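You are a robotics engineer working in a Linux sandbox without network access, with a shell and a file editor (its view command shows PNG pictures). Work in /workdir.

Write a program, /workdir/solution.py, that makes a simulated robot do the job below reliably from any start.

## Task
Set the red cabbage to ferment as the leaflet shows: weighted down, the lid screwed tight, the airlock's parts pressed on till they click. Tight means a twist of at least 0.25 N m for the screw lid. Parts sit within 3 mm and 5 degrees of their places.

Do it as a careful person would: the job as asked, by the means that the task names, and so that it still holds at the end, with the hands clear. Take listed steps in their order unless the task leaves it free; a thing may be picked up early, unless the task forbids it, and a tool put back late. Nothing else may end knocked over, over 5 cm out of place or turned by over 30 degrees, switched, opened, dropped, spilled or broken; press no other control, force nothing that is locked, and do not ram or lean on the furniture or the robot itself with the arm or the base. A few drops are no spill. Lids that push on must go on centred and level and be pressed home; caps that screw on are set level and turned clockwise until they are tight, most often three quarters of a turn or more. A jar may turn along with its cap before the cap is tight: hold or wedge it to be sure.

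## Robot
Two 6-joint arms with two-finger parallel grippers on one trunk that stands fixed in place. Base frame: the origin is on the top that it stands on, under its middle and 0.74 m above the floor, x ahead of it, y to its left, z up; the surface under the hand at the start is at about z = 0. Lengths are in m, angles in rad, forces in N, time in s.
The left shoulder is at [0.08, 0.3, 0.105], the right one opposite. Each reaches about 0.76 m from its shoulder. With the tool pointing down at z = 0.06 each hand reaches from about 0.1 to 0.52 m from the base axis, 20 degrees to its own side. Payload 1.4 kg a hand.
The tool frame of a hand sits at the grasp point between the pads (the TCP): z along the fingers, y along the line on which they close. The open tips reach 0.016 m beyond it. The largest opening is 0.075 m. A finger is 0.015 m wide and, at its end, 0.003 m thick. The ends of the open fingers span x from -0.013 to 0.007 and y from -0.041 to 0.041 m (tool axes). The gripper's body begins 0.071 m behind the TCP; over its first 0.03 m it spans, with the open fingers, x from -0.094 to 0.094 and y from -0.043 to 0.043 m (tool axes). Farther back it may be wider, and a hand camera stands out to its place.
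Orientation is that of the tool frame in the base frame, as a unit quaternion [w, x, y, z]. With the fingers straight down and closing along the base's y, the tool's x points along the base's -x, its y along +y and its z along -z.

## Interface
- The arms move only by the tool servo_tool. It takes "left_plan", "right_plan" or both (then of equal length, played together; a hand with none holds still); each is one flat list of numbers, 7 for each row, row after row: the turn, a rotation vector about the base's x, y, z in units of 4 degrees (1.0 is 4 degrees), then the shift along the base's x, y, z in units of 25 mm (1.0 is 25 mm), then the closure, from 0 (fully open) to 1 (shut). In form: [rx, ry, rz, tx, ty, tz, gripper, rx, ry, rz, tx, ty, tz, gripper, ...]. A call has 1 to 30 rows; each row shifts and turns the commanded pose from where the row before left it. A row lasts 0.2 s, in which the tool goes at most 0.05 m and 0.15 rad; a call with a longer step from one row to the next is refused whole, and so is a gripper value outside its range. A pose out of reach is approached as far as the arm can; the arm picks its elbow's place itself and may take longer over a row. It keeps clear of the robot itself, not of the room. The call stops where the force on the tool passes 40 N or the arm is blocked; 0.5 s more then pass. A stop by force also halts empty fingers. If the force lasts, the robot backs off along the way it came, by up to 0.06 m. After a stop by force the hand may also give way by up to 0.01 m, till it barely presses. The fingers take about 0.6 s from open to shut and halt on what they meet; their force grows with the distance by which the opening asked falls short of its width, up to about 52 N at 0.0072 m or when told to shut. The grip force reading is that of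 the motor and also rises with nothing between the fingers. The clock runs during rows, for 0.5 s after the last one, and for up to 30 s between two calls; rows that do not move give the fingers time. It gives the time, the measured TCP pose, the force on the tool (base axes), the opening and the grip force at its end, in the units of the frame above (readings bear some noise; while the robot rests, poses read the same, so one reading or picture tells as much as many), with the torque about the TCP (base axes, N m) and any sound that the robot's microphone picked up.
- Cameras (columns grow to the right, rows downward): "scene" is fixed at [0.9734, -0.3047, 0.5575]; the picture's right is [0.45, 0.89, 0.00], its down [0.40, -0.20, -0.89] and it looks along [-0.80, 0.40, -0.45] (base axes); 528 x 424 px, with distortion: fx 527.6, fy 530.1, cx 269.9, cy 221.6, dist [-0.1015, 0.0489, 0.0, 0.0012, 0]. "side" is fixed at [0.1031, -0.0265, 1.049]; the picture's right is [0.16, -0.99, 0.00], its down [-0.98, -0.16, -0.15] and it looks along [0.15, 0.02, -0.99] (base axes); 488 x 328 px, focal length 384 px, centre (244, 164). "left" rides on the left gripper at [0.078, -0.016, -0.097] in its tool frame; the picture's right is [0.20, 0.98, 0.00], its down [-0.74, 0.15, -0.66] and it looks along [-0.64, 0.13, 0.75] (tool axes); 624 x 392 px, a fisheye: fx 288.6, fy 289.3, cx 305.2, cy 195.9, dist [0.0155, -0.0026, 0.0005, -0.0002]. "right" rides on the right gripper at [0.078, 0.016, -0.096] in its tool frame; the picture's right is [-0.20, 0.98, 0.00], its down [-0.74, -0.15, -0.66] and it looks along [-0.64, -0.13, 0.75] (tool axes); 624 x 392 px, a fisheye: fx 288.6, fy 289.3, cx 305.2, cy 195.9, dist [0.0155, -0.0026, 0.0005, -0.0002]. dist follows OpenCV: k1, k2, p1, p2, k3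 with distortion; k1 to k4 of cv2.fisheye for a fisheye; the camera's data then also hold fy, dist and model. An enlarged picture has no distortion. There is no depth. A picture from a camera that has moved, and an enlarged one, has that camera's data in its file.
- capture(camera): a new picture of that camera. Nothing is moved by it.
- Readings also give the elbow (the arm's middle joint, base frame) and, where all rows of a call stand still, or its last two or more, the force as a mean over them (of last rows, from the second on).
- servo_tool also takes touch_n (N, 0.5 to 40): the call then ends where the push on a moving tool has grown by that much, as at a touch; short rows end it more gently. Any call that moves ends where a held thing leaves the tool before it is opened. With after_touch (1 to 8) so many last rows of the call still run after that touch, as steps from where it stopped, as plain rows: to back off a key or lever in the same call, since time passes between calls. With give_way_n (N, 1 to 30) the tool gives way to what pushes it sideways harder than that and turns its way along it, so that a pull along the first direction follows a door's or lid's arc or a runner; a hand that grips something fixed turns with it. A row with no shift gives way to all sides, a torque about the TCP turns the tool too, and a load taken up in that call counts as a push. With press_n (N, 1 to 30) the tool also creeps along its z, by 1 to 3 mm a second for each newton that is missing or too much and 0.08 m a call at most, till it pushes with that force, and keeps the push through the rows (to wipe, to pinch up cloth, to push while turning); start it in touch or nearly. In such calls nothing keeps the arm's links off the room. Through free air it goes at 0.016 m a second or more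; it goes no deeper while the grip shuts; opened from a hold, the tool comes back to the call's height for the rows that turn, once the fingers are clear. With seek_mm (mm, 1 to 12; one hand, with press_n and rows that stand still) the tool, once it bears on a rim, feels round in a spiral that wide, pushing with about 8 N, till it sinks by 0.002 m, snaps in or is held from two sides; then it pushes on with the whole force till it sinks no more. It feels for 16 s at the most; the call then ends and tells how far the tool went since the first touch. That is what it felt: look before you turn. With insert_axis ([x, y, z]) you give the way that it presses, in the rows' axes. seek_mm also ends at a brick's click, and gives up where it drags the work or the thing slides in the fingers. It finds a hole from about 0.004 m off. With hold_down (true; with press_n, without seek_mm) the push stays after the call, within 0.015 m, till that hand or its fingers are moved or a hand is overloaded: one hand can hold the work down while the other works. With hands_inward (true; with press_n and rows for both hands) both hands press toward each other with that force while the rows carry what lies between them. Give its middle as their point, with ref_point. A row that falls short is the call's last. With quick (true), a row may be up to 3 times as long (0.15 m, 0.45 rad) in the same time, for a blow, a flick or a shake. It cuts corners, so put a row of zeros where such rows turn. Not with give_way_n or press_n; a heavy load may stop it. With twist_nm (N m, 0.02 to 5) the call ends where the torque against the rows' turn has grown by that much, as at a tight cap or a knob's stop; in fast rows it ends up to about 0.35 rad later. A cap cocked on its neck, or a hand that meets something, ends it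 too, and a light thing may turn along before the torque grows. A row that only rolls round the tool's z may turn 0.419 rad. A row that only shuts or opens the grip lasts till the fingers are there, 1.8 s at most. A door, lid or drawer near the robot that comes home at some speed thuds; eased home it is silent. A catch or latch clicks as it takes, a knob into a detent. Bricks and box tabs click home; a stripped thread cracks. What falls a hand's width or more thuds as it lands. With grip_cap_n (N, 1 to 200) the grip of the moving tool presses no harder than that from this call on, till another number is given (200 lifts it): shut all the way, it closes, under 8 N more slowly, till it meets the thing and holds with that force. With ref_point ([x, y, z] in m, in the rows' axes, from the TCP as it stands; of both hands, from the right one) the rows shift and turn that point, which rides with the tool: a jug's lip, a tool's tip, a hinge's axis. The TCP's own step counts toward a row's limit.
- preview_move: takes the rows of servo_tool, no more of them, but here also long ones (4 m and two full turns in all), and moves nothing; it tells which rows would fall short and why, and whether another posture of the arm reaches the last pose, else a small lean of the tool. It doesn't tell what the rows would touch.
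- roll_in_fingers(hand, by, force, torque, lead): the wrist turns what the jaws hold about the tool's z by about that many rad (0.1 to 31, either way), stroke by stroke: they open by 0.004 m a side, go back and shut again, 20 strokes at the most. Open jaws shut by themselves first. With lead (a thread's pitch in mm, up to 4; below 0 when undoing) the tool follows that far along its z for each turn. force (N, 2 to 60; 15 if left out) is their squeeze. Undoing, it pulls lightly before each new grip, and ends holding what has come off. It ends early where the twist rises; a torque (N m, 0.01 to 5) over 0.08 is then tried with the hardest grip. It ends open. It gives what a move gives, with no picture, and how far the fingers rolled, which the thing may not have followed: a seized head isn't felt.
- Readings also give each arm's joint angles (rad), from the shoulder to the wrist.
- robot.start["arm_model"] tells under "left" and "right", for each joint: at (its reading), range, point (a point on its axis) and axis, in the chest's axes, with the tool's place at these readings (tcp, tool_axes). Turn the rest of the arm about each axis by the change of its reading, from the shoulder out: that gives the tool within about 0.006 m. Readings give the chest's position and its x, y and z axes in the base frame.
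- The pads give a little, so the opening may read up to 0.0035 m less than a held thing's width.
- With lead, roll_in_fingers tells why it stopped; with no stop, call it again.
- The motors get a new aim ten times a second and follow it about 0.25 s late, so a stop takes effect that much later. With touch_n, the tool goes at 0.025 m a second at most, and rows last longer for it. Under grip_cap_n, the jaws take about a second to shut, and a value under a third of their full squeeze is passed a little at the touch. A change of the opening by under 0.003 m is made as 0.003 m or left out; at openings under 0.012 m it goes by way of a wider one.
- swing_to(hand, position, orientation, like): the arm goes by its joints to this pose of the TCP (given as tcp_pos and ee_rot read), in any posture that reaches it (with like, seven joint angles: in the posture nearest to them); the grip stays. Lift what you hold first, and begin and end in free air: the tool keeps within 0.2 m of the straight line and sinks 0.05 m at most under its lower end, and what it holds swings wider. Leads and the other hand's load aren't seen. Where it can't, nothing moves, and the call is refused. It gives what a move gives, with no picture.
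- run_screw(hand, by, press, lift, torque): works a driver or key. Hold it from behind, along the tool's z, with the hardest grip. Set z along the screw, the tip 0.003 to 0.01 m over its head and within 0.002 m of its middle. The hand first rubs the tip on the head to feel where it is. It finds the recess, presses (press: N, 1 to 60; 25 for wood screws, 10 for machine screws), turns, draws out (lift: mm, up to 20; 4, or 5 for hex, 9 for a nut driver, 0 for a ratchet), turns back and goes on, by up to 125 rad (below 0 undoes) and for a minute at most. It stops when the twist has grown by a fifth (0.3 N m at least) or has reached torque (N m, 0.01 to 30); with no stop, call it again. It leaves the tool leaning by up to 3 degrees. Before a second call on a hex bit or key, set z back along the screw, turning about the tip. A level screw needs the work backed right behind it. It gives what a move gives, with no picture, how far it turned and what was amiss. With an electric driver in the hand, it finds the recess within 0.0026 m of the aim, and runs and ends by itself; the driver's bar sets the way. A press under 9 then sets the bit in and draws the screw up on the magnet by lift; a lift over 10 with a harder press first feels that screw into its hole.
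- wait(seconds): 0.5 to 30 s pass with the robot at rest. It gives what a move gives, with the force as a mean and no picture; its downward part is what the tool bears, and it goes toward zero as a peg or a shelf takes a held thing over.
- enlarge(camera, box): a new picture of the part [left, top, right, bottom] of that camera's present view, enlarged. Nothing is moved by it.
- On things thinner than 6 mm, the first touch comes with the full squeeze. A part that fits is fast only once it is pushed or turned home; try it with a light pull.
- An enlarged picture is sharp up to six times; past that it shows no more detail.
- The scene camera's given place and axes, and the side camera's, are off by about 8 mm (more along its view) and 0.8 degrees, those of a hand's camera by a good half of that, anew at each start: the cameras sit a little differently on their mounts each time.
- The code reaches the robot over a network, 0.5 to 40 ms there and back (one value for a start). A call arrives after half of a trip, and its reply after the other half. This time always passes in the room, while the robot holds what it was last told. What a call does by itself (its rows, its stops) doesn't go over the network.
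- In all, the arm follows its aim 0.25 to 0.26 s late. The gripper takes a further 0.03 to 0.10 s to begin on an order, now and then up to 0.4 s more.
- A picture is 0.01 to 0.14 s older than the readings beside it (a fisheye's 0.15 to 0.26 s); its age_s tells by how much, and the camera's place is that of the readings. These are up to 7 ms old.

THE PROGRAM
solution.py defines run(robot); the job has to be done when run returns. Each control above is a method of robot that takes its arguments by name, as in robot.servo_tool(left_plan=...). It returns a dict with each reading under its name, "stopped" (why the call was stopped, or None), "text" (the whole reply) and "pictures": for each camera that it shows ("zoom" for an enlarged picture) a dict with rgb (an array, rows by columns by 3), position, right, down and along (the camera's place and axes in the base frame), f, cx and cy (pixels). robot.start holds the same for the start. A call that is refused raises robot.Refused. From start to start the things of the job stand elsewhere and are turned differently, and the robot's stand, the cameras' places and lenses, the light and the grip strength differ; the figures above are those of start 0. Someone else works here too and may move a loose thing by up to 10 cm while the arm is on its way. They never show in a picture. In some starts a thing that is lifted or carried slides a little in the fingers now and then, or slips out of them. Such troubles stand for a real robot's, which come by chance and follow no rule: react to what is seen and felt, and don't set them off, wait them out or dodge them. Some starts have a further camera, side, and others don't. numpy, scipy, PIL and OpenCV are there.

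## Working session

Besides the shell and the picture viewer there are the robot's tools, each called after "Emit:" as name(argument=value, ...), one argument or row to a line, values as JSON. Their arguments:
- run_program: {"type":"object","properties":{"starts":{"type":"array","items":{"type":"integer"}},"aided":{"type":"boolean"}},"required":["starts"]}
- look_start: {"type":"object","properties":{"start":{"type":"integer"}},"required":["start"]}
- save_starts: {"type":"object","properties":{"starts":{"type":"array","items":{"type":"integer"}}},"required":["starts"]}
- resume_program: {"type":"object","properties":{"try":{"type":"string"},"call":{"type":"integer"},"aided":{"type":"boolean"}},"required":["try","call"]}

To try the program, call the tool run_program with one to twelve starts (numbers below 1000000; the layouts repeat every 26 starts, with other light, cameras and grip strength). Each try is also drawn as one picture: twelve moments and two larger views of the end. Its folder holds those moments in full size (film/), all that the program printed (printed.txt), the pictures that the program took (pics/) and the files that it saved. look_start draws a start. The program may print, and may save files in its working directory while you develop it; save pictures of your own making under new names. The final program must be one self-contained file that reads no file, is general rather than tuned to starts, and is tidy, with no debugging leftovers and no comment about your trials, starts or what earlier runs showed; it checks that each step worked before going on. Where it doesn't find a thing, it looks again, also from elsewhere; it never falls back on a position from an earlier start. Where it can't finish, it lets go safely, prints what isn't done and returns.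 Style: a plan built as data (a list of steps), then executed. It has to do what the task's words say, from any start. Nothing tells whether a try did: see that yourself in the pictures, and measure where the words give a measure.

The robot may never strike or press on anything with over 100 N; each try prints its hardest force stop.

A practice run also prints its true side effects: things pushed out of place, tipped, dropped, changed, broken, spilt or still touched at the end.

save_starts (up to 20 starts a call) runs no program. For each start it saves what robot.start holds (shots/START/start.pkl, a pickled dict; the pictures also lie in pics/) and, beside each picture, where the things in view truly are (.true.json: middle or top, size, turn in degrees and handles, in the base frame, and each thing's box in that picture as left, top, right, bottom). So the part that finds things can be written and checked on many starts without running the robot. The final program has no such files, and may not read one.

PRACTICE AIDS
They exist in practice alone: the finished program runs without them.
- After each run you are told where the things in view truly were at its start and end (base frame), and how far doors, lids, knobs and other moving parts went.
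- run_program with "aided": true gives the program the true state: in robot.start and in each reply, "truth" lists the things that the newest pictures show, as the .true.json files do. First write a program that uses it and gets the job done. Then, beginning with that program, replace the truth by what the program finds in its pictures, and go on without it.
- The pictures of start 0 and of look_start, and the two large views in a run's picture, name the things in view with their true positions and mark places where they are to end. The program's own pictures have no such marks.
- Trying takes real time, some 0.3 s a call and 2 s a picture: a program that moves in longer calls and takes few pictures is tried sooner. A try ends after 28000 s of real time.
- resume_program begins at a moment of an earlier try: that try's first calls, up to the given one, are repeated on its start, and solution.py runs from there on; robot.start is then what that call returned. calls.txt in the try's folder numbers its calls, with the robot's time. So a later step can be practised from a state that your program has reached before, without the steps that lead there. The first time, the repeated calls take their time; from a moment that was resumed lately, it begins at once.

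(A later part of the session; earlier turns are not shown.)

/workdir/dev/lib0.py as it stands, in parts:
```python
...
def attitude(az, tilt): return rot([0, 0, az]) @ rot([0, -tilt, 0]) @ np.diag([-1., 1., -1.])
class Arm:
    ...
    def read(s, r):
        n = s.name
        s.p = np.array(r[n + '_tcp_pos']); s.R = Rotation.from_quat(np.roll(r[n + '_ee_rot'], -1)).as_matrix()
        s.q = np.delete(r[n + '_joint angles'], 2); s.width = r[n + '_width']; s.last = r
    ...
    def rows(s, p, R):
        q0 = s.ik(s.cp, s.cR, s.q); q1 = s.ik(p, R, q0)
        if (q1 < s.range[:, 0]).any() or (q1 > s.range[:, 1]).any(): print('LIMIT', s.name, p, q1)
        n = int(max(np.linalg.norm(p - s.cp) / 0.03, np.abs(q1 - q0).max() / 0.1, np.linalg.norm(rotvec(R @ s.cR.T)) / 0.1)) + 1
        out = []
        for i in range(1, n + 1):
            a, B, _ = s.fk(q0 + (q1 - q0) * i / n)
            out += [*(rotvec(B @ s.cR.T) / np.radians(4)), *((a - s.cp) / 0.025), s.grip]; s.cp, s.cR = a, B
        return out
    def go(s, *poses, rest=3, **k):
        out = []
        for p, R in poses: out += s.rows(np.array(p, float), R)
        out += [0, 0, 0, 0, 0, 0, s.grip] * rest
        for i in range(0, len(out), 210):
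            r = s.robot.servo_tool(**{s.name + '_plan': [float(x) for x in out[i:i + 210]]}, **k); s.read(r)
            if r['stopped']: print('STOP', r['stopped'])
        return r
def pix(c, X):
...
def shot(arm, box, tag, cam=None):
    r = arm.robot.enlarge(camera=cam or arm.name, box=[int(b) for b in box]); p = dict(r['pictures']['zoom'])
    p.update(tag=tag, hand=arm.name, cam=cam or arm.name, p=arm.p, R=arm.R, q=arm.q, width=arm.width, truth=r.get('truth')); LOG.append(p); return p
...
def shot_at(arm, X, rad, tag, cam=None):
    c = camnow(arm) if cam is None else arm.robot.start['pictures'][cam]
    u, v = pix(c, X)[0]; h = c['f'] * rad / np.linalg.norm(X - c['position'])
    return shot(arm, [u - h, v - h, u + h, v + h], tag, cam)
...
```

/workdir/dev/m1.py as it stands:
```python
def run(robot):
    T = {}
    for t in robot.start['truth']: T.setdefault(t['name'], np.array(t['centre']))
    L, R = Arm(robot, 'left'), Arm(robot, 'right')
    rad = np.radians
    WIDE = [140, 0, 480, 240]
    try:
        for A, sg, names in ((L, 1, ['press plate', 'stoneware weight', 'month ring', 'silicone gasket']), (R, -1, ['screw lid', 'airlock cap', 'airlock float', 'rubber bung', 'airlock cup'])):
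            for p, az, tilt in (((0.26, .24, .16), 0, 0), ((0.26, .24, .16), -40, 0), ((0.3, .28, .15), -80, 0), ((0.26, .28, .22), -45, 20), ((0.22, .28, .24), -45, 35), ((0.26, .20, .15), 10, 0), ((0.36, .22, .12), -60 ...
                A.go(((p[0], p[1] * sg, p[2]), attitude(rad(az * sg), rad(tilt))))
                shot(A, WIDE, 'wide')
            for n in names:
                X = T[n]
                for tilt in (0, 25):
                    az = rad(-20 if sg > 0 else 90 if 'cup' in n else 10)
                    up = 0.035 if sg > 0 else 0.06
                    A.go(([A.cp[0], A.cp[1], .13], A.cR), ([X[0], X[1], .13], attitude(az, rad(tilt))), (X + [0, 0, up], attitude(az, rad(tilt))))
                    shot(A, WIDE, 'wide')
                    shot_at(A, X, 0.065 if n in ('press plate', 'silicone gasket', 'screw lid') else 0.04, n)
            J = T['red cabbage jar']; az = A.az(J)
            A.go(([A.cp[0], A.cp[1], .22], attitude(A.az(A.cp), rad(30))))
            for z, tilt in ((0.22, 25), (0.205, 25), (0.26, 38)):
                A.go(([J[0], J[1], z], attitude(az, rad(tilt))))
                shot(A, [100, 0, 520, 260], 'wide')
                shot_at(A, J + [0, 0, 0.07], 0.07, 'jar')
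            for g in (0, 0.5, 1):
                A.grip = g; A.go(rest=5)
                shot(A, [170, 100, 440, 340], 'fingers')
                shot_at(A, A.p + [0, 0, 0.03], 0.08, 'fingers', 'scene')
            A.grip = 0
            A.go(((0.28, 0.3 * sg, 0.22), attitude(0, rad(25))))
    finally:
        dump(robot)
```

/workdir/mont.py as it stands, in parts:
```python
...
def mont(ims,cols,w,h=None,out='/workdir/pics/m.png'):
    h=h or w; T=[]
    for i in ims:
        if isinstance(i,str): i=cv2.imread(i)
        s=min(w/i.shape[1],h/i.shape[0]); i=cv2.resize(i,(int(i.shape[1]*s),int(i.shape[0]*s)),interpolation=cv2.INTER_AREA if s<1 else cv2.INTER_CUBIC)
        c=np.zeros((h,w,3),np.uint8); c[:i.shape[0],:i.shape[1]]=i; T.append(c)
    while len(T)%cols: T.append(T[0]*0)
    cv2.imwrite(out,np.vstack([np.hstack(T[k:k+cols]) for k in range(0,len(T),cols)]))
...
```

Emit:
run_program(
  starts=[0,5,19],
  aided=true,
)

```text
start 0: the program crashed; ended at 24 s after 29 calls; force stops 0; side effects: kraut jar is still touched; picture: runs/006_start0/film.png
truly, at the start (base frame, m): red cabbage jar middle [0.336, 0.066, 0.092], turned -90.0 degrees; press plate middle [0.411, 0.181, 0.034], turned -90.0 degrees; stoneware weight middle [0.428, 0.289, 0.02], turned -90.0 degrees; stoneware weight middle [0.343, 0.289, 0.02], turned -90.0 degrees; silicone gasket middle [0.261, 0.181, 0.017], turned -90.0 degrees; month ring middle [0.251, 0.291, 0.017], turned -90.0 degrees; airlock float middle [0.311, -0.234, 0.028], turned -90.0 degrees; screw lid middle [0.406, -0.188, 0.034], turned -90.0 degrees; rubber bung middle [0.232, -0.158, 0.039], turned -90.0 degrees; airlock cup middle [0.232, -0.215, 0.056], turned -90.0 degrees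; airlock cap middle [0.306, -0.153, 0.018], turned -90.0 degrees; blue t-shirt middle [0.299, -0.478, 0.044], its own corners (two of the hem, then the upper outer ends) [[0.308, -0.572, 0.003], [0.281, -0.468, 0.002], [0.428, -0.559, 0.012], [0.24, -0.547, 0.001]], the middle of its top edge [0.332, -0.368, 0.005], 12% lying open; airlock block middle [0.232, -0.188, 0.026], turned -90.0 degrees; beech work board middle [0.336, 0.034, 0.006], turned -90.0 degrees; folded blue t-shirt middle [0.617, -0.461, 0.009], turned -1.0 degrees; folded blue t-shirt middle [0.622, -0.478, 0.029], turned 1.0 degrees
truly, at the end (base frame, m): red cabbage jar middle [0.336, 0.066, 0.092], turned -90.0 degrees; press plate middle [0.411, 0.181, 0.034], turned -90.0 degrees; stoneware weight middle [0.428, 0.289, 0.02], turned -90.0 degrees; stoneware weight middle [0.343, 0.289, 0.02], turned -90.0 degrees; silicone gasket middle [0.261, 0.181, 0.017], turned -90.0 degrees; month ring middle [0.251, 0.291, 0.017], turned -90.0 degrees; airlock float middle [0.311, -0.234, 0.028], turned -90.0 degrees; screw lid middle [0.406, -0.188, 0.034], turned -90.0 degrees; rubber bung middle [0.232, -0.158, 0.039], turned -90.0 degrees; airlock cup middle [0.232, -0.215, 0.056], turned -90.0 degrees; airlock cap middle [0.306, -0.153, 0.018], turned -90.0 degrees; blue t-shirt middle [0.299, -0.478, 0.044], its own corners (two of the hem, then the upper outer ends) [[0.308, -0.572, 0.003], [0.281, -0.468, 0.002], [0.428, -0.559, 0.012], [0.24, -0.547, 0.001]], the middle of its top edge [0.332, -0.368, 0.005], 12% lying open; airlock block middle [0.232, -0.188, 0.026], turned -90.0 degrees; beech work board middle [0.336, 0.034, 0.006], turned -90.0 degrees; folded blue t-shirt middle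 [0.617, -0.461, 0.009], turned -1.0 degrees; folded blue t-shirt middle [0.622, -0.478, 0.029], turned 1.0 degrees
LIMIT left [0.22 0.28 0.24] [-0.18542779 -0.54579415  1.77023595  1.54068112  1.07771244 -0.87491763]
LIMIT left [0.36 0.22 0.12] [ 0.42192527  0.46906601  1.33765641  1.54887912  1.72290125 -0.60886947]
LIMIT left [0.35999998 0.22000001 0.13      ] [ 0.42192527  0.4701072   1.29646158  1.58903276  1.72290125 -0.60886948]
Traceback (most recent call last):
  File "solution.py", line 91, in run
    shot_at(A, X, 0.065 if n in ('press plate', 'silicone gasket', 'screw lid') else 0.04, n)
    ~~~~~~~^^^^^^^^^^^^^^^^^^^^^^^^^^^^^^^^^^^^^^^^^^^^^^^^^^^^^^^^^^^^^^^^^^^^^^^^^^^^^^^^^^
  File "solution.py", line 71, in shot_at
    return shot(arm, [u - h, v - h, u + h, v + h], tag, cam)
  File "solution.py", line 60, in shot
    r = arm.robot.enlarge(camera=cam or arm.name, box=[int(b) for b in box]); p = dict(r['pictures']['zoom'])
Refused: -88 is not a number from 0 to 392

start 5: the program crashed; ended at 23 s after 29 calls; force stops 0; side effects: none; picture: runs/006_start5/film.png
truly, at the start (base frame, m): red cabbage jar middle [0.329, 0.058, 0.092], turned -90.0 degrees; press plate middle [0.404, 0.173, 0.034], turned -90.0 degrees; stoneware weight middle [0.422, 0.281, 0.02], turned -90.0 degrees; stoneware weight middle [0.337, 0.281, 0.02], turned -90.0 degrees; silicone gasket middle [0.254, 0.173, 0.017], turned -90.0 degrees; month ring middle [0.245, 0.283, 0.017], turned -90.0 degrees; airlock float middle [0.302, -0.242, 0.028], turned -90.0 degrees; screw lid middle [0.397, -0.196, 0.034], turned -90.0 degrees; rubber bung middle [0.224, -0.166, 0.039], turned -90.0 degrees; airlock cup middle [0.223, -0.223, 0.056], turned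 -90.0 degrees; airlock cap middle [0.298, -0.161, 0.018], turned -90.0 degrees; airlock block middle [0.223, -0.196, 0.026], turned -90.0 degrees; blue t-shirt middle [0.299, -0.528, 0.044], its own corners (two of the hem, then the upper outer ends) [[0.308, -0.622, 0.003], [0.281, -0.518, 0.002], [0.428, -0.609, 0.012], [0.24, -0.597, 0.001]], the middle of its top edge [0.332, -0.418, 0.005], 12% lying open; beech work board middle [0.328, 0.026, 0.006], turned -90.0 degrees; folded blue t-shirt middle [0.617, -0.511, 0.009], turned -1.0 degrees; folded blue t-shirt middle [0.622, -0.528, 0.029], turned 1.0 degrees
truly, at the end (base frame, m): red cabbage jar middle [0.329, 0.058, 0.092], turned -90.0 degrees; press plate middle [0.404, 0.173, 0.034], turned -90.0 degrees; stoneware weight middle [0.422, 0.281, 0.02], turned -90.0 degrees; stoneware weight middle [0.337, 0.281, 0.02], turned -90.0 degrees; silicone gasket middle [0.254, 0.173, 0.017], turned -90.0 degrees; month ring middle [0.245, 0.283, 0.017], turned -90.0 degrees; airlock float middle [0.302, -0.242, 0.028], turned -90.0 degrees; screw lid middle [0.397, -0.196, 0.034], turned -90.0 degrees; rubber bung middle [0.224, -0.166, 0.039], turned -90.0 degrees; airlock cup middle [0.223, -0.223, 0.056], turned -90.0 degrees; airlock cap middle [0.298, -0.161, 0.018], turned -90.0 degrees; airlock block middle [0.223, -0.196, 0.026], turned -90.0 degrees; beech work board middle [0.328, 0.026, 0.006], turned -90.0 degrees; blue t-shirt middle [0.299, -0.528, 0.044], its own corners (two of the hem, then the upper outer ends) [[0.308, -0.622, 0.003], [0.281, -0.518, 0.002], [0.428, -0.609, 0.012], [0.24, -0.597, 0.001]], the middle of its top edge [0.332, -0.418, 0.005], 12% lying open; cabbage leaflet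 middle [0.623, 0.035, 0.133], turned -83.0 degrees; folded blue t-shirt middle [0.617, -0.511, 0.009], turned -1.0 degrees
LIMIT left [0.22 0.28 0.24] [-0.18396671 -0.54603385  1.77040282  1.54006674  1.07812425 -0.87346044]
LIMIT left [0.36 0.22 0.12] [ 0.42221181  0.46926523  1.33755662  1.54876732  1.72277675 -0.60859907]
LIMIT left [0.35999998 0.22000001 0.13      ] [ 0.42221181  0.47030716  1.29635573  1.58892627  1.72277675 -0.60859907]
Traceback (most recent call last):
  File "solution.py", line 91, in run
    shot_at(A, X, 0.065 if n in ('press plate', 'silicone gasket', 'screw lid') else 0.04, n)
    ~~~~~~~^^^^^^^^^^^^^^^^^^^^^^^^^^^^^^^^^^^^^^^^^^^^^^^^^^^^^^^^^^^^^^^^^^^^^^^^^^^^^^^^^^
  File "solution.py", line 71, in shot_at
    return shot(arm, [u - h, v - h, u + h, v + h], tag, cam)
  File "solution.py", line 60, in shot
    r = arm.robot.enlarge(camera=cam or arm.name, box=[int(b) for b in box]); p = dict(r['pictures']['zoom'])
Refused: -78 is not a number from 0 to 392

start 19: the program crashed; ended at 23 s after 23 calls; force stops 0; side effects: none; picture: runs/006_start19/film.png
truly, at the start (base frame, m): red cabbage jar middle [0.294, 0.079, 0.092], turned -90.0 degrees; press plate middle [0.368, 0.194, 0.034], turned -90.0 degrees; stoneware weight middle [0.385, 0.302, 0.02], turned -90.0 degrees; stoneware weight middle [0.3, 0.302, 0.02], turned -90.0 degrees; silicone gasket middle [0.218, 0.193, 0.017], turned -90.0 degrees; month ring middle [0.208, 0.303, 0.017], turned -90.0 degrees; airlock float middle [0.271, -0.221, 0.028], turned -90.0 degrees; screw lid middle [0.365, -0.175, 0.034], turned -90.0 degrees; rubber bung middle [0.191, -0.146, 0.039], turned -90.0 degrees; airlock cup middle [0.192, -0.203, 0.056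], turned -90.0 degrees; airlock cap middle [0.265, -0.14, 0.018], turned -90.0 degrees; blue t-shirt middle [0.299, -0.478, 0.044], its own corners (two of the hem, then the upper outer ends) [[0.308, -0.572, 0.003], [0.281, -0.468, 0.002], [0.428, -0.559, 0.012], [0.24, -0.547, 0.001]], the middle of its top edge [0.332, -0.368, 0.005], 12% lying open; airlock block middle [0.191, -0.176, 0.026], turned -90.0 degrees; beech work board middle [0.294, 0.047, 0.006], turned -90.0 degrees; folded blue t-shirt middle [0.617, -0.461, 0.009], turned -1.0 degrees; folded blue t-shirt middle [0.622, -0.478, 0.029], turned 1.0 degrees
truly, at the end (base frame, m): red cabbage jar middle [0.294, 0.079, 0.092], turned -90.0 degrees; press plate middle [0.368, 0.194, 0.034], turned -90.0 degrees; stoneware weight middle [0.385, 0.302, 0.02], turned -90.0 degrees; stoneware weight middle [0.3, 0.302, 0.02], turned -90.0 degrees; silicone gasket middle [0.218, 0.193, 0.017], turned -90.0 degrees; month ring middle [0.208, 0.303, 0.017], turned -90.0 degrees; airlock float middle [0.271, -0.221, 0.028], turned -90.0 degrees; screw lid middle [0.365, -0.175, 0.034], turned -90.0 degrees; rubber bung middle [0.191, -0.146, 0.039], turned -90.0 degrees; airlock cup middle [0.192, -0.203, 0.056], turned -90.0 degrees; airlock cap middle [0.265, -0.14, 0.018], turned -90.0 degrees; blue t-shirt middle [0.299, -0.478, 0.044], its own corners (two of the hem, then the upper outer ends) [[0.308, -0.572, 0.003], [0.281, -0.468, 0.002], [0.428, -0.559, 0.012], [0.24, -0.547, 0.001]], the middle of its top edge [0.332, -0.368, 0.005], 12% lying open; beech work board middle [0.294, 0.047, 0.006], turned -90.0 degrees; airlock block middle [0.191, -0.176, 0.026], turned -90.0 degrees; folded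 blue t-shirt middle [0.617, -0.461, 0.009], turned -1.0 degrees; folded blue t-shirt middle [0.622, -0.478, 0.029], turned 1.0 degrees
LIMIT left [0.22 0.28 0.24] [-0.18279768 -0.54637397  1.76997589  1.54022744  1.07868276 -0.87223564]
LIMIT left [0.36 0.22 0.12] [ 0.42277675  0.46915509  1.33724939  1.54927664  1.72277933 -0.60810885]
LIMIT left [0.35999998 0.22000001 0.13      ] [ 0.42277675  0.47021457  1.29603366  1.58943289  1.72277933 -0.60810886]
Traceback (most recent call last):
  File "solution.py", line 91, in run
    shot_at(A, X, 0.065 if n in ('press plate', 'silicone gasket', 'screw lid') else 0.04, n)
    ~~~~~~~^^^^^^^^^^^^^^^^^^^^^^^^^^^^^^^^^^^^^^^^^^^^^^^^^^^^^^^^^^^^^^^^^^^^^^^^^^^^^^^^^^
  File "solution.py", line 71, in shot_at
    return shot(arm, [u - h, v - h, u + h, v + h], tag, cam)
  File "solution.py", line 60, in shot
    r = arm.robot.enlarge(camera=cam or arm.name, box=[int(b) for b in box]); p = dict(r['pictures']['zoom'])
Refused: -7 is not a number from 0 to 392
```

```bash
cd /workdir; python3 -c "
import pickle;from mont import *
S,L=pickle.load(open('runs/006_start0/log.pkl','rb'))
print([(l['tag'],l['f']) for l in L])
mont([l['rgb'][:,:,::-1] for l in L[:19]]+['runs/006_start0/film/'+sorted(__import__('os').listdir('runs/006_start0/film'))[-1]],5,400)
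"
```

```text
[('wide', 386.5), ('wide', 386.5), ('wide', 386.5), ('wide', 386.5), ('wide', 386.5), ('wide', 386.5), ('wide', 386.5), ('wide', 386.5), ('press plate', 1051.7), ('wide', 386.5), ('press plate', 1059.7), ('wide', 386.5), ('stoneware weight', 1518.1), ('wide', 386.5), ('stoneware weight', 1523.1), ('wide', 386.5)]
```

View /workdir/pics/m.png

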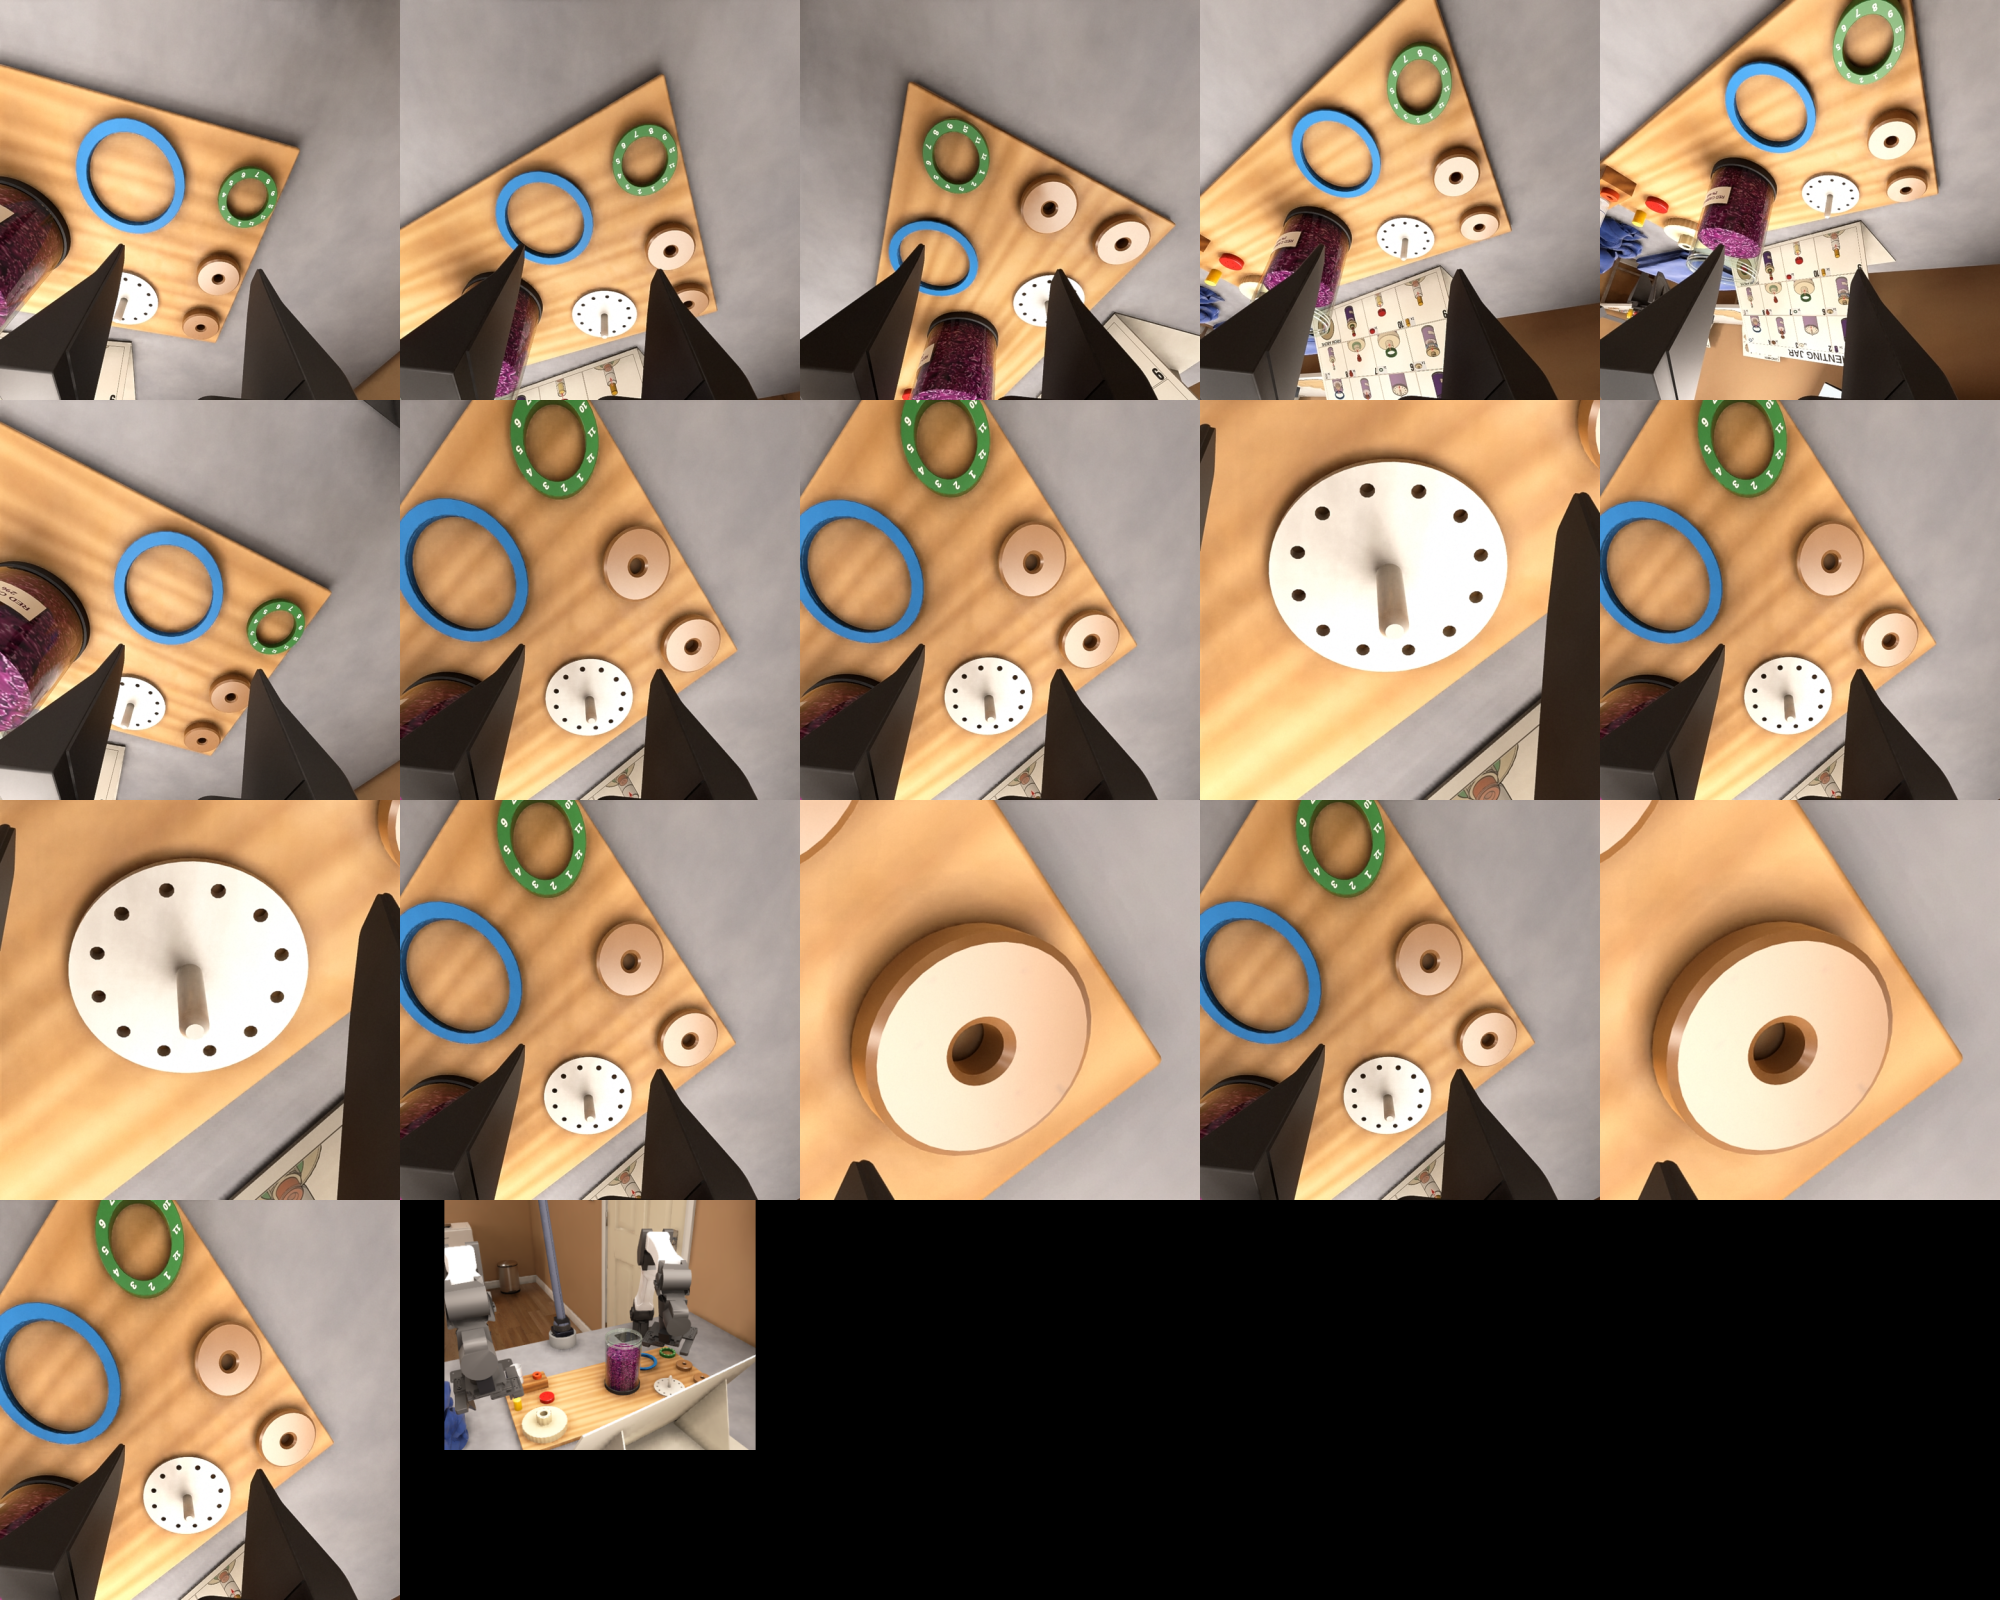

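```bash
cd /workdir; cat runs/006_start0/calls.txt | tr '\n' ';'; python3 -c "
import pickle,numpy as np
np.set_printoptions(precision=3,suppress=True,linewidth=200)
for s in (0,5):
  S,L=pickle.load(open(f'runs/006_start{s}/log.pkl','rb'))
  for l in L[3:]: print(l['p'],l['q'])
print([t['name'] for t in L[0]['truth']])
"
```

```text
1 2.4 s servo_tool;2 2.4 s enlarge;3 5.0 s servo_tool;4 5.0 s enlarge;5 7.9 s servo_tool;6 8.0 s enlarge;7 10.7 s servo_tool;8 10.8 s enlarge;9 12.5 s servo_tool;10 12.5 s enlarge;11 16.7 s servo_tool;12 16.7 s enlarge;13 19.9 s servo_tool;14 19.9 s enlarge;15 20.7 s servo_tool;16 20.7 s enlarge;17 20.7 s enlarge;18 21.5 s servo_tool;19 21.5 s enlarge;20 21.6 s enlarge;21 22.3 s servo_tool;22 22.3 s enlarge;23 22.4 s enlarge;24 23.1 s servo_tool;25 23.2 s enlarge;26 23.2 s enlarge;27 24.0 s servo_tool;28 24.0 s enlarge;[0.262 0.282 0.219] [ 0.047 -0.298  1.682  1.494  1.347 -0.717]
[0.223 0.282 0.239] [-0.178 -0.539  1.77   1.529  1.093 -0.857]
[0.258 0.2   0.151] [ 0.358 -0.045  1.77   1.422  1.559  0.524]
[0.358 0.22  0.12 ] [ 0.415  0.433  1.375  1.51   1.721 -0.534]
[0.358 0.22  0.12 ] [ 0.415  0.433  1.375  1.508  1.723 -0.539]
[0.358 0.22  0.12 ] [ 0.415  0.433  1.375  1.508  1.723 -0.539]
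[0.359 0.221 0.121] [ 0.415  0.435  1.37   1.511  1.726 -0.548]
[0.359 0.221 0.121] [ 0.415  0.435  1.37   1.511  1.726 -0.548]
[0.359 0.221 0.122] [ 0.417  0.433  1.37   1.511  1.728 -0.546]
[0.359 0.221 0.122] [ 0.417  0.433  1.37   1.511  1.728 -0.546]
[0.359 0.221 0.122] [ 0.417  0.429  1.374  1.508  1.73  -0.548]
[0.359 0.221 0.122] [ 0.417  0.429  1.374  1.508  1.73  -0.548]
[0.359 0.222 0.124] [ 0.415  0.424  1.375  1.51   1.731 -0.55 ]
[0.263 0.281 0.218] [ 0.051 -0.298  1.686  1.492  1.346 -0.712]
[0.222 0.281 0.239] [-0.18  -0.545  1.777  1.527  1.089 -0.86 ]
[0.259 0.2   0.151] [ 0.358 -0.045  1.766  1.419  1.559  0.525]
[0.354 0.219 0.119] [ 0.421  0.438  1.375  1.524  1.71  -0.552]
[0.355 0.219 0.121] [ 0.421  0.442  1.365  1.531  1.71  -0.555]
[0.355 0.219 0.121] [ 0.421  0.442  1.365  1.531  1.71  -0.555]
[0.355 0.219 0.121] [ 0.421  0.44   1.367  1.531  1.712 -0.555]
[0.355 0.219 0.121] [ 0.421  0.44   1.367  1.531  1.712 -0.555]
[0.355 0.22  0.121] [ 0.417  0.44   1.367  1.531  1.712 -0.559]
[0.355 0.22  0.121] [ 0.417  0.44   1.367  1.531  1.712 -0.559]
[0.353 0.221 0.124] [ 0.419  0.426  1.375  1.531  1.712 -0.559]
[0.353 0.221 0.124] [ 0.419  0.426  1.375  1.531  1.712 -0.559]
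[0.353 0.221 0.124] [ 0.417  0.426  1.374  1.531  1.712 -0.559]
['red cabbage jar', 'press plate', 'stoneware weight', 'stoneware weight', 'silicone gasket', 'month ring', 'airlock float', 'screw lid', 'rubber bung', 'airlock cup', 'airlock cap', 'airlock block', 'blue t-shirt', 'beech work board', 'folded blue t-shirt', 'folded blue t-shirt']
```

```bash
cd /workdir; python3 - <<'E'
s=open('dev/lib0.py').read()
s=s.replace("""        if (q1 < s.range[:, 0]).any() or (q1 > s.range[:, 1]).any(): print('LIMIT', s.name, p, q1)
""","""        qq = np.clip(q1, s.range[:, 0] + 0.03, s.range[:, 1] - 0.03)
        if np.abs(qq - q1).max() > 0.01: print('LIMIT', s.name, p, q1.round(2))
        q1 = qq
""").replace("""            if r['stopped']: print('STOP', r['stopped'])
""","""            x = [l for l in r['text'].split('\\n') if not l.startswith(('left_', 'right_', 'chest', 'clock', 'left joints', 'right joints'))]
            if r['stopped'] or x: print('STOP', r['stopped'], x)
""").replace("""    return shot(arm, [u - h, v - h, u + h, v + h], tag, cam)""","""    H, W = c['rgb'].shape[:2]; h = min(h, H / 2); u = np.clip(u, h, W - h); v = np.clip(v, h, H - h)
    return shot(arm, [u - h, v - h, u + h, v + h], tag, cam)""")
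open('dev/lib0.py','w').write(s)
s=open('dev/m1.py').read()
s=s.replace("((0.22, .28, .24), -45, 35), ((0.26, .20, .15), 10, 0), ((0.36, .22, .12), -60, -15)","((0.22, .28, .22), -45, 35), ((0.26, .22, .15), 30, 0)").replace("az = rad(-20 if","az = rad(10 if")
s=s.replace("""            A.grip = 0
""","""            A.grip = 0
            if sg < 0:
                for az in (-20, 25, 70, 110, -70):
                    A.go(((0.3, -0.15, 0.2), attitude(A.az(A.cp), rad(20))) if az == -20 else (A.cp, A.cR), ((0.28, -0.2, 0.15), attitude(rad(az), 0)))
                    shot_at(A, A.p + [0, 0, 0.1], 0.17, 'body', 'scene')
                    shot_at(A, A.p + [0, 0, 0.02], 0.06, 'body', 'scene')
                    shot(A, WIDE, 'wide')
""")
open('dev/m1.py','w').write(s)
E
cat dev/lib0.py dev/m1.py > solution.py
```

```text
(no output)
```

Emit:
run_program(
  starts=[5,13],
  aided=true,
)

```text
start 5: the program ran to its end; ended at 154 s after 139 calls; force stops 0; side effects: none; picture: runs/007_start5/film.png
truly, at the start (base frame, m): red cabbage jar middle [0.329, 0.058, 0.092], turned -90.0 degrees; press plate middle [0.404, 0.173, 0.034], turned -90.0 degrees; stoneware weight middle [0.422, 0.281, 0.02], turned -90.0 degrees; stoneware weight middle [0.337, 0.281, 0.02], turned -90.0 degrees; silicone gasket middle [0.254, 0.173, 0.017], turned -90.0 degrees; month ring middle [0.245, 0.283, 0.017], turned -90.0 degrees; airlock float middle [0.302, -0.242, 0.028], turned -90.0 degrees; screw lid middle [0.397, -0.196, 0.034], turned -90.0 degrees; rubber bung middle [0.224, -0.166, 0.039], turned -90.0 degrees; airlock cup middle [0.223, -0.223, 0.056], turned -90.0 degrees; airlock cap middle [0.298, -0.161, 0.018], turned -90.0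 degrees; airlock block middle [0.223, -0.196, 0.026], turned -90.0 degrees; blue t-shirt middle [0.299, -0.528, 0.044], its own corners (two of the hem, then the upper outer ends) [[0.308, -0.622, 0.003], [0.281, -0.518, 0.002], [0.428, -0.609, 0.012], [0.24, -0.597, 0.001]], the middle of its top edge [0.332, -0.418, 0.005], 12% lying open; beech work board middle [0.328, 0.026, 0.006], turned -90.0 degrees; folded blue t-shirt middle [0.617, -0.511, 0.009], turned -1.0 degrees; folded blue t-shirt middle [0.622, -0.528, 0.029], turned 1.0 degrees
truly, at the end (base frame, m): red cabbage jar middle [0.329, 0.058, 0.092], turned -90.0 degrees; press plate middle [0.404, 0.173, 0.034], turned -90.0 degrees; stoneware weight middle [0.422, 0.281, 0.02], turned -90.0 degrees; stoneware weight middle [0.337, 0.281, 0.02], turned -90.0 degrees; silicone gasket middle [0.254, 0.173, 0.017], turned -90.0 degrees; month ring middle [0.245, 0.283, 0.017], turned -90.0 degrees; airlock float middle [0.302, -0.242, 0.028], turned -90.0 degrees; screw lid middle [0.397, -0.196, 0.034], turned -90.0 degrees; rubber bung middle [0.224, -0.166, 0.039], turned -90.0 degrees; airlock cup middle [0.224, -0.223, 0.056], turned -92.0 degrees; airlock cap middle [0.298, -0.161, 0.018], turned -90.0 degrees; airlock block middle [0.224, -0.196, 0.026], turned -90.0 degrees; blue t-shirt middle [0.299, -0.528, 0.044], its own corners (two of the hem, then the upper outer ends) [[0.308, -0.622, 0.003], [0.281, -0.518, 0.002], [0.428, -0.609, 0.012], [0.24, -0.597, 0.001]], the middle of its top edge [0.332, -0.418, 0.005], 12% lying open; beech work board middle [0.328, 0.026, 0.006], turned -90.0 degrees

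start 13: the program ran to its end; ended at 154 s after 139 calls; force stops 0; side effects: none; picture: runs/007_start13/film.png
truly, at the start (base frame, m): red cabbage jar middle [0.332, 0.086, 0.092], turned -85.0 degrees; press plate middle [0.397, 0.207, 0.034], turned -85.0 degrees; stoneware weight middle [0.404, 0.316, 0.02], turned -85.0 degrees; stoneware weight middle [0.319, 0.309, 0.02], turned -85.0 degrees; silicone gasket middle [0.247, 0.194, 0.017], turned -85.0 degrees; month ring middle [0.228, 0.303, 0.017], turned -85.0 degrees; airlock float middle [0.334, -0.215, 0.028], turned -85.0 degrees; screw lid middle [0.425, -0.161, 0.034], turned -85.0 degrees; rubber bung middle [0.249, -0.146, 0.039], turned -85.0 degrees; airlock cup middle [0.254, -0.203, 0.056], turned -85.0 degrees; airlock cap middle [0.322, -0.135, 0.018], turned -85.0 degrees; airlock block middle [0.252, -0.176, 0.026], turned -85.0 degrees; blue t-shirt middle [0.299, -0.478, 0.044], its own corners (two of the hem, then the upper outer ends) [[0.308, -0.572, 0.003], [0.281, -0.468, 0.002], [0.428, -0.559, 0.012], [0.24, -0.547, 0.001]], the middle of its top edge [0.332, -0.368, 0.005], 12% lying open; beech work board middle [0.335, 0.054, 0.006], turned -85.0 degrees; folded blue t-shirt middle [0.617, -0.461, 0.009], turned -1.0 degrees; folded blue t-shirt middle [0.622, -0.478, 0.029], turned 1.0 degrees
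truly, at the end (base frame, m): red cabbage jar middle [0.333, 0.086, 0.092], turned -85.0 degrees; press plate middle [0.397, 0.207, 0.034], turned -85.0 degrees; stoneware weight middle [0.404, 0.316, 0.02], turned -85.0 degrees; stoneware weight middle [0.319, 0.309, 0.02], turned -85.0 degrees; silicone gasket middle [0.247, 0.194, 0.017], turned -85.0 degrees; month ring middle [0.228, 0.303, 0.017], turned -85.0 degrees; airlock float middle [0.334, -0.215, 0.028], turned -85.0 degrees; screw lid middle [0.425, -0.161, 0.034], turned -85.0 degrees; rubber bung middle [0.249, -0.146, 0.039], turned -85.0 degrees; airlock cup middle [0.255, -0.203, 0.056], turned -88.0 degrees; airlock cap middle [0.322, -0.135, 0.018], turned -85.0 degrees; airlock block middle [0.252, -0.176, 0.026], turned -85.0 degrees; blue t-shirt middle [0.299, -0.478, 0.044], its own corners (two of the hem, then the upper outer ends) [[0.308, -0.572, 0.003], [0.281, -0.468, 0.002], [0.428, -0.559, 0.012], [0.24, -0.547, 0.001]], the middle of its top edge [0.332, -0.368, 0.005], 12% lying open; beech work board middle [0.335, 0.054, 0.006], turned -85.0 degrees; folded blue t-shirt middle [0.622, -0.478, 0.029], turned 1.0 degrees; folded blue t-shirt middle [0.617, -0.461, 0.009], turned -1.0 degrees
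STOP None ["left hand out of reach, approached as far as the arm can: row 12 (row 12: the arm would meet the robot's body; short by 0.008 m and 0.0 rad)"]
LIMIT right [ 0.425 -0.161  0.13 ] [0.34 0.7  0.86 1.58 1.57 0.17]
LIMIT right [ 0.42499996 -0.16100002  0.13      ] [0.34 0.7  0.86 1.58 1.57 0.17]
LIMIT right [0.332 0.086 0.205] [0.96 0.8  0.37 1.54 1.57 0.  ]
```

```bash
cd /workdir; python3 -c "
import pickle;from mont import *
S,L=pickle.load(open('runs/007_start5/log.pkl','rb'))
print([(i,l['tag']) for i,l in enumerate(L) if l['tag']!='wide'])
mont([l['rgb'][:,:,::-1] for l in L if l['tag'] not in ('wide','body')],7,290)
"
```

```text
[(7, 'press plate'), (9, 'press plate'), (11, 'stoneware weight'), (13, 'stoneware weight'), (15, 'month ring'), (17, 'month ring'), (19, 'silicone gasket'), (21, 'silicone gasket'), (23, 'jar'), (25, 'jar'), (27, 'jar'), (28, 'fingers'), (29, 'fingers'), (30, 'fingers'), (31, 'fingers'), (32, 'fingers'), (33, 'fingers'), (41, 'screw lid'), (43, 'screw lid'), (45, 'airlock cap'), (47, 'airlock cap'), (49, 'airlock float'), (51, 'airlock float'), (53, 'rubber bung'), (55, 'rubber bung'), (57, 'airlock cup'), (59, 'airlock cup'), (61, 'jar'), (63, 'jar'), (65, 'jar'), (66, 'fingers'), (67, 'fingers'), (68, 'fingers'), (69, 'fingers'), (70, 'fingers'), (71, 'fingers'), (72, 'body'), (73, 'body'), (75, 'body'), (76, 'body'), (78, 'body'), (79, 'body'), (81, 'body'), (82, 'body'), (84, 'body'), (85, 'body')]
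```

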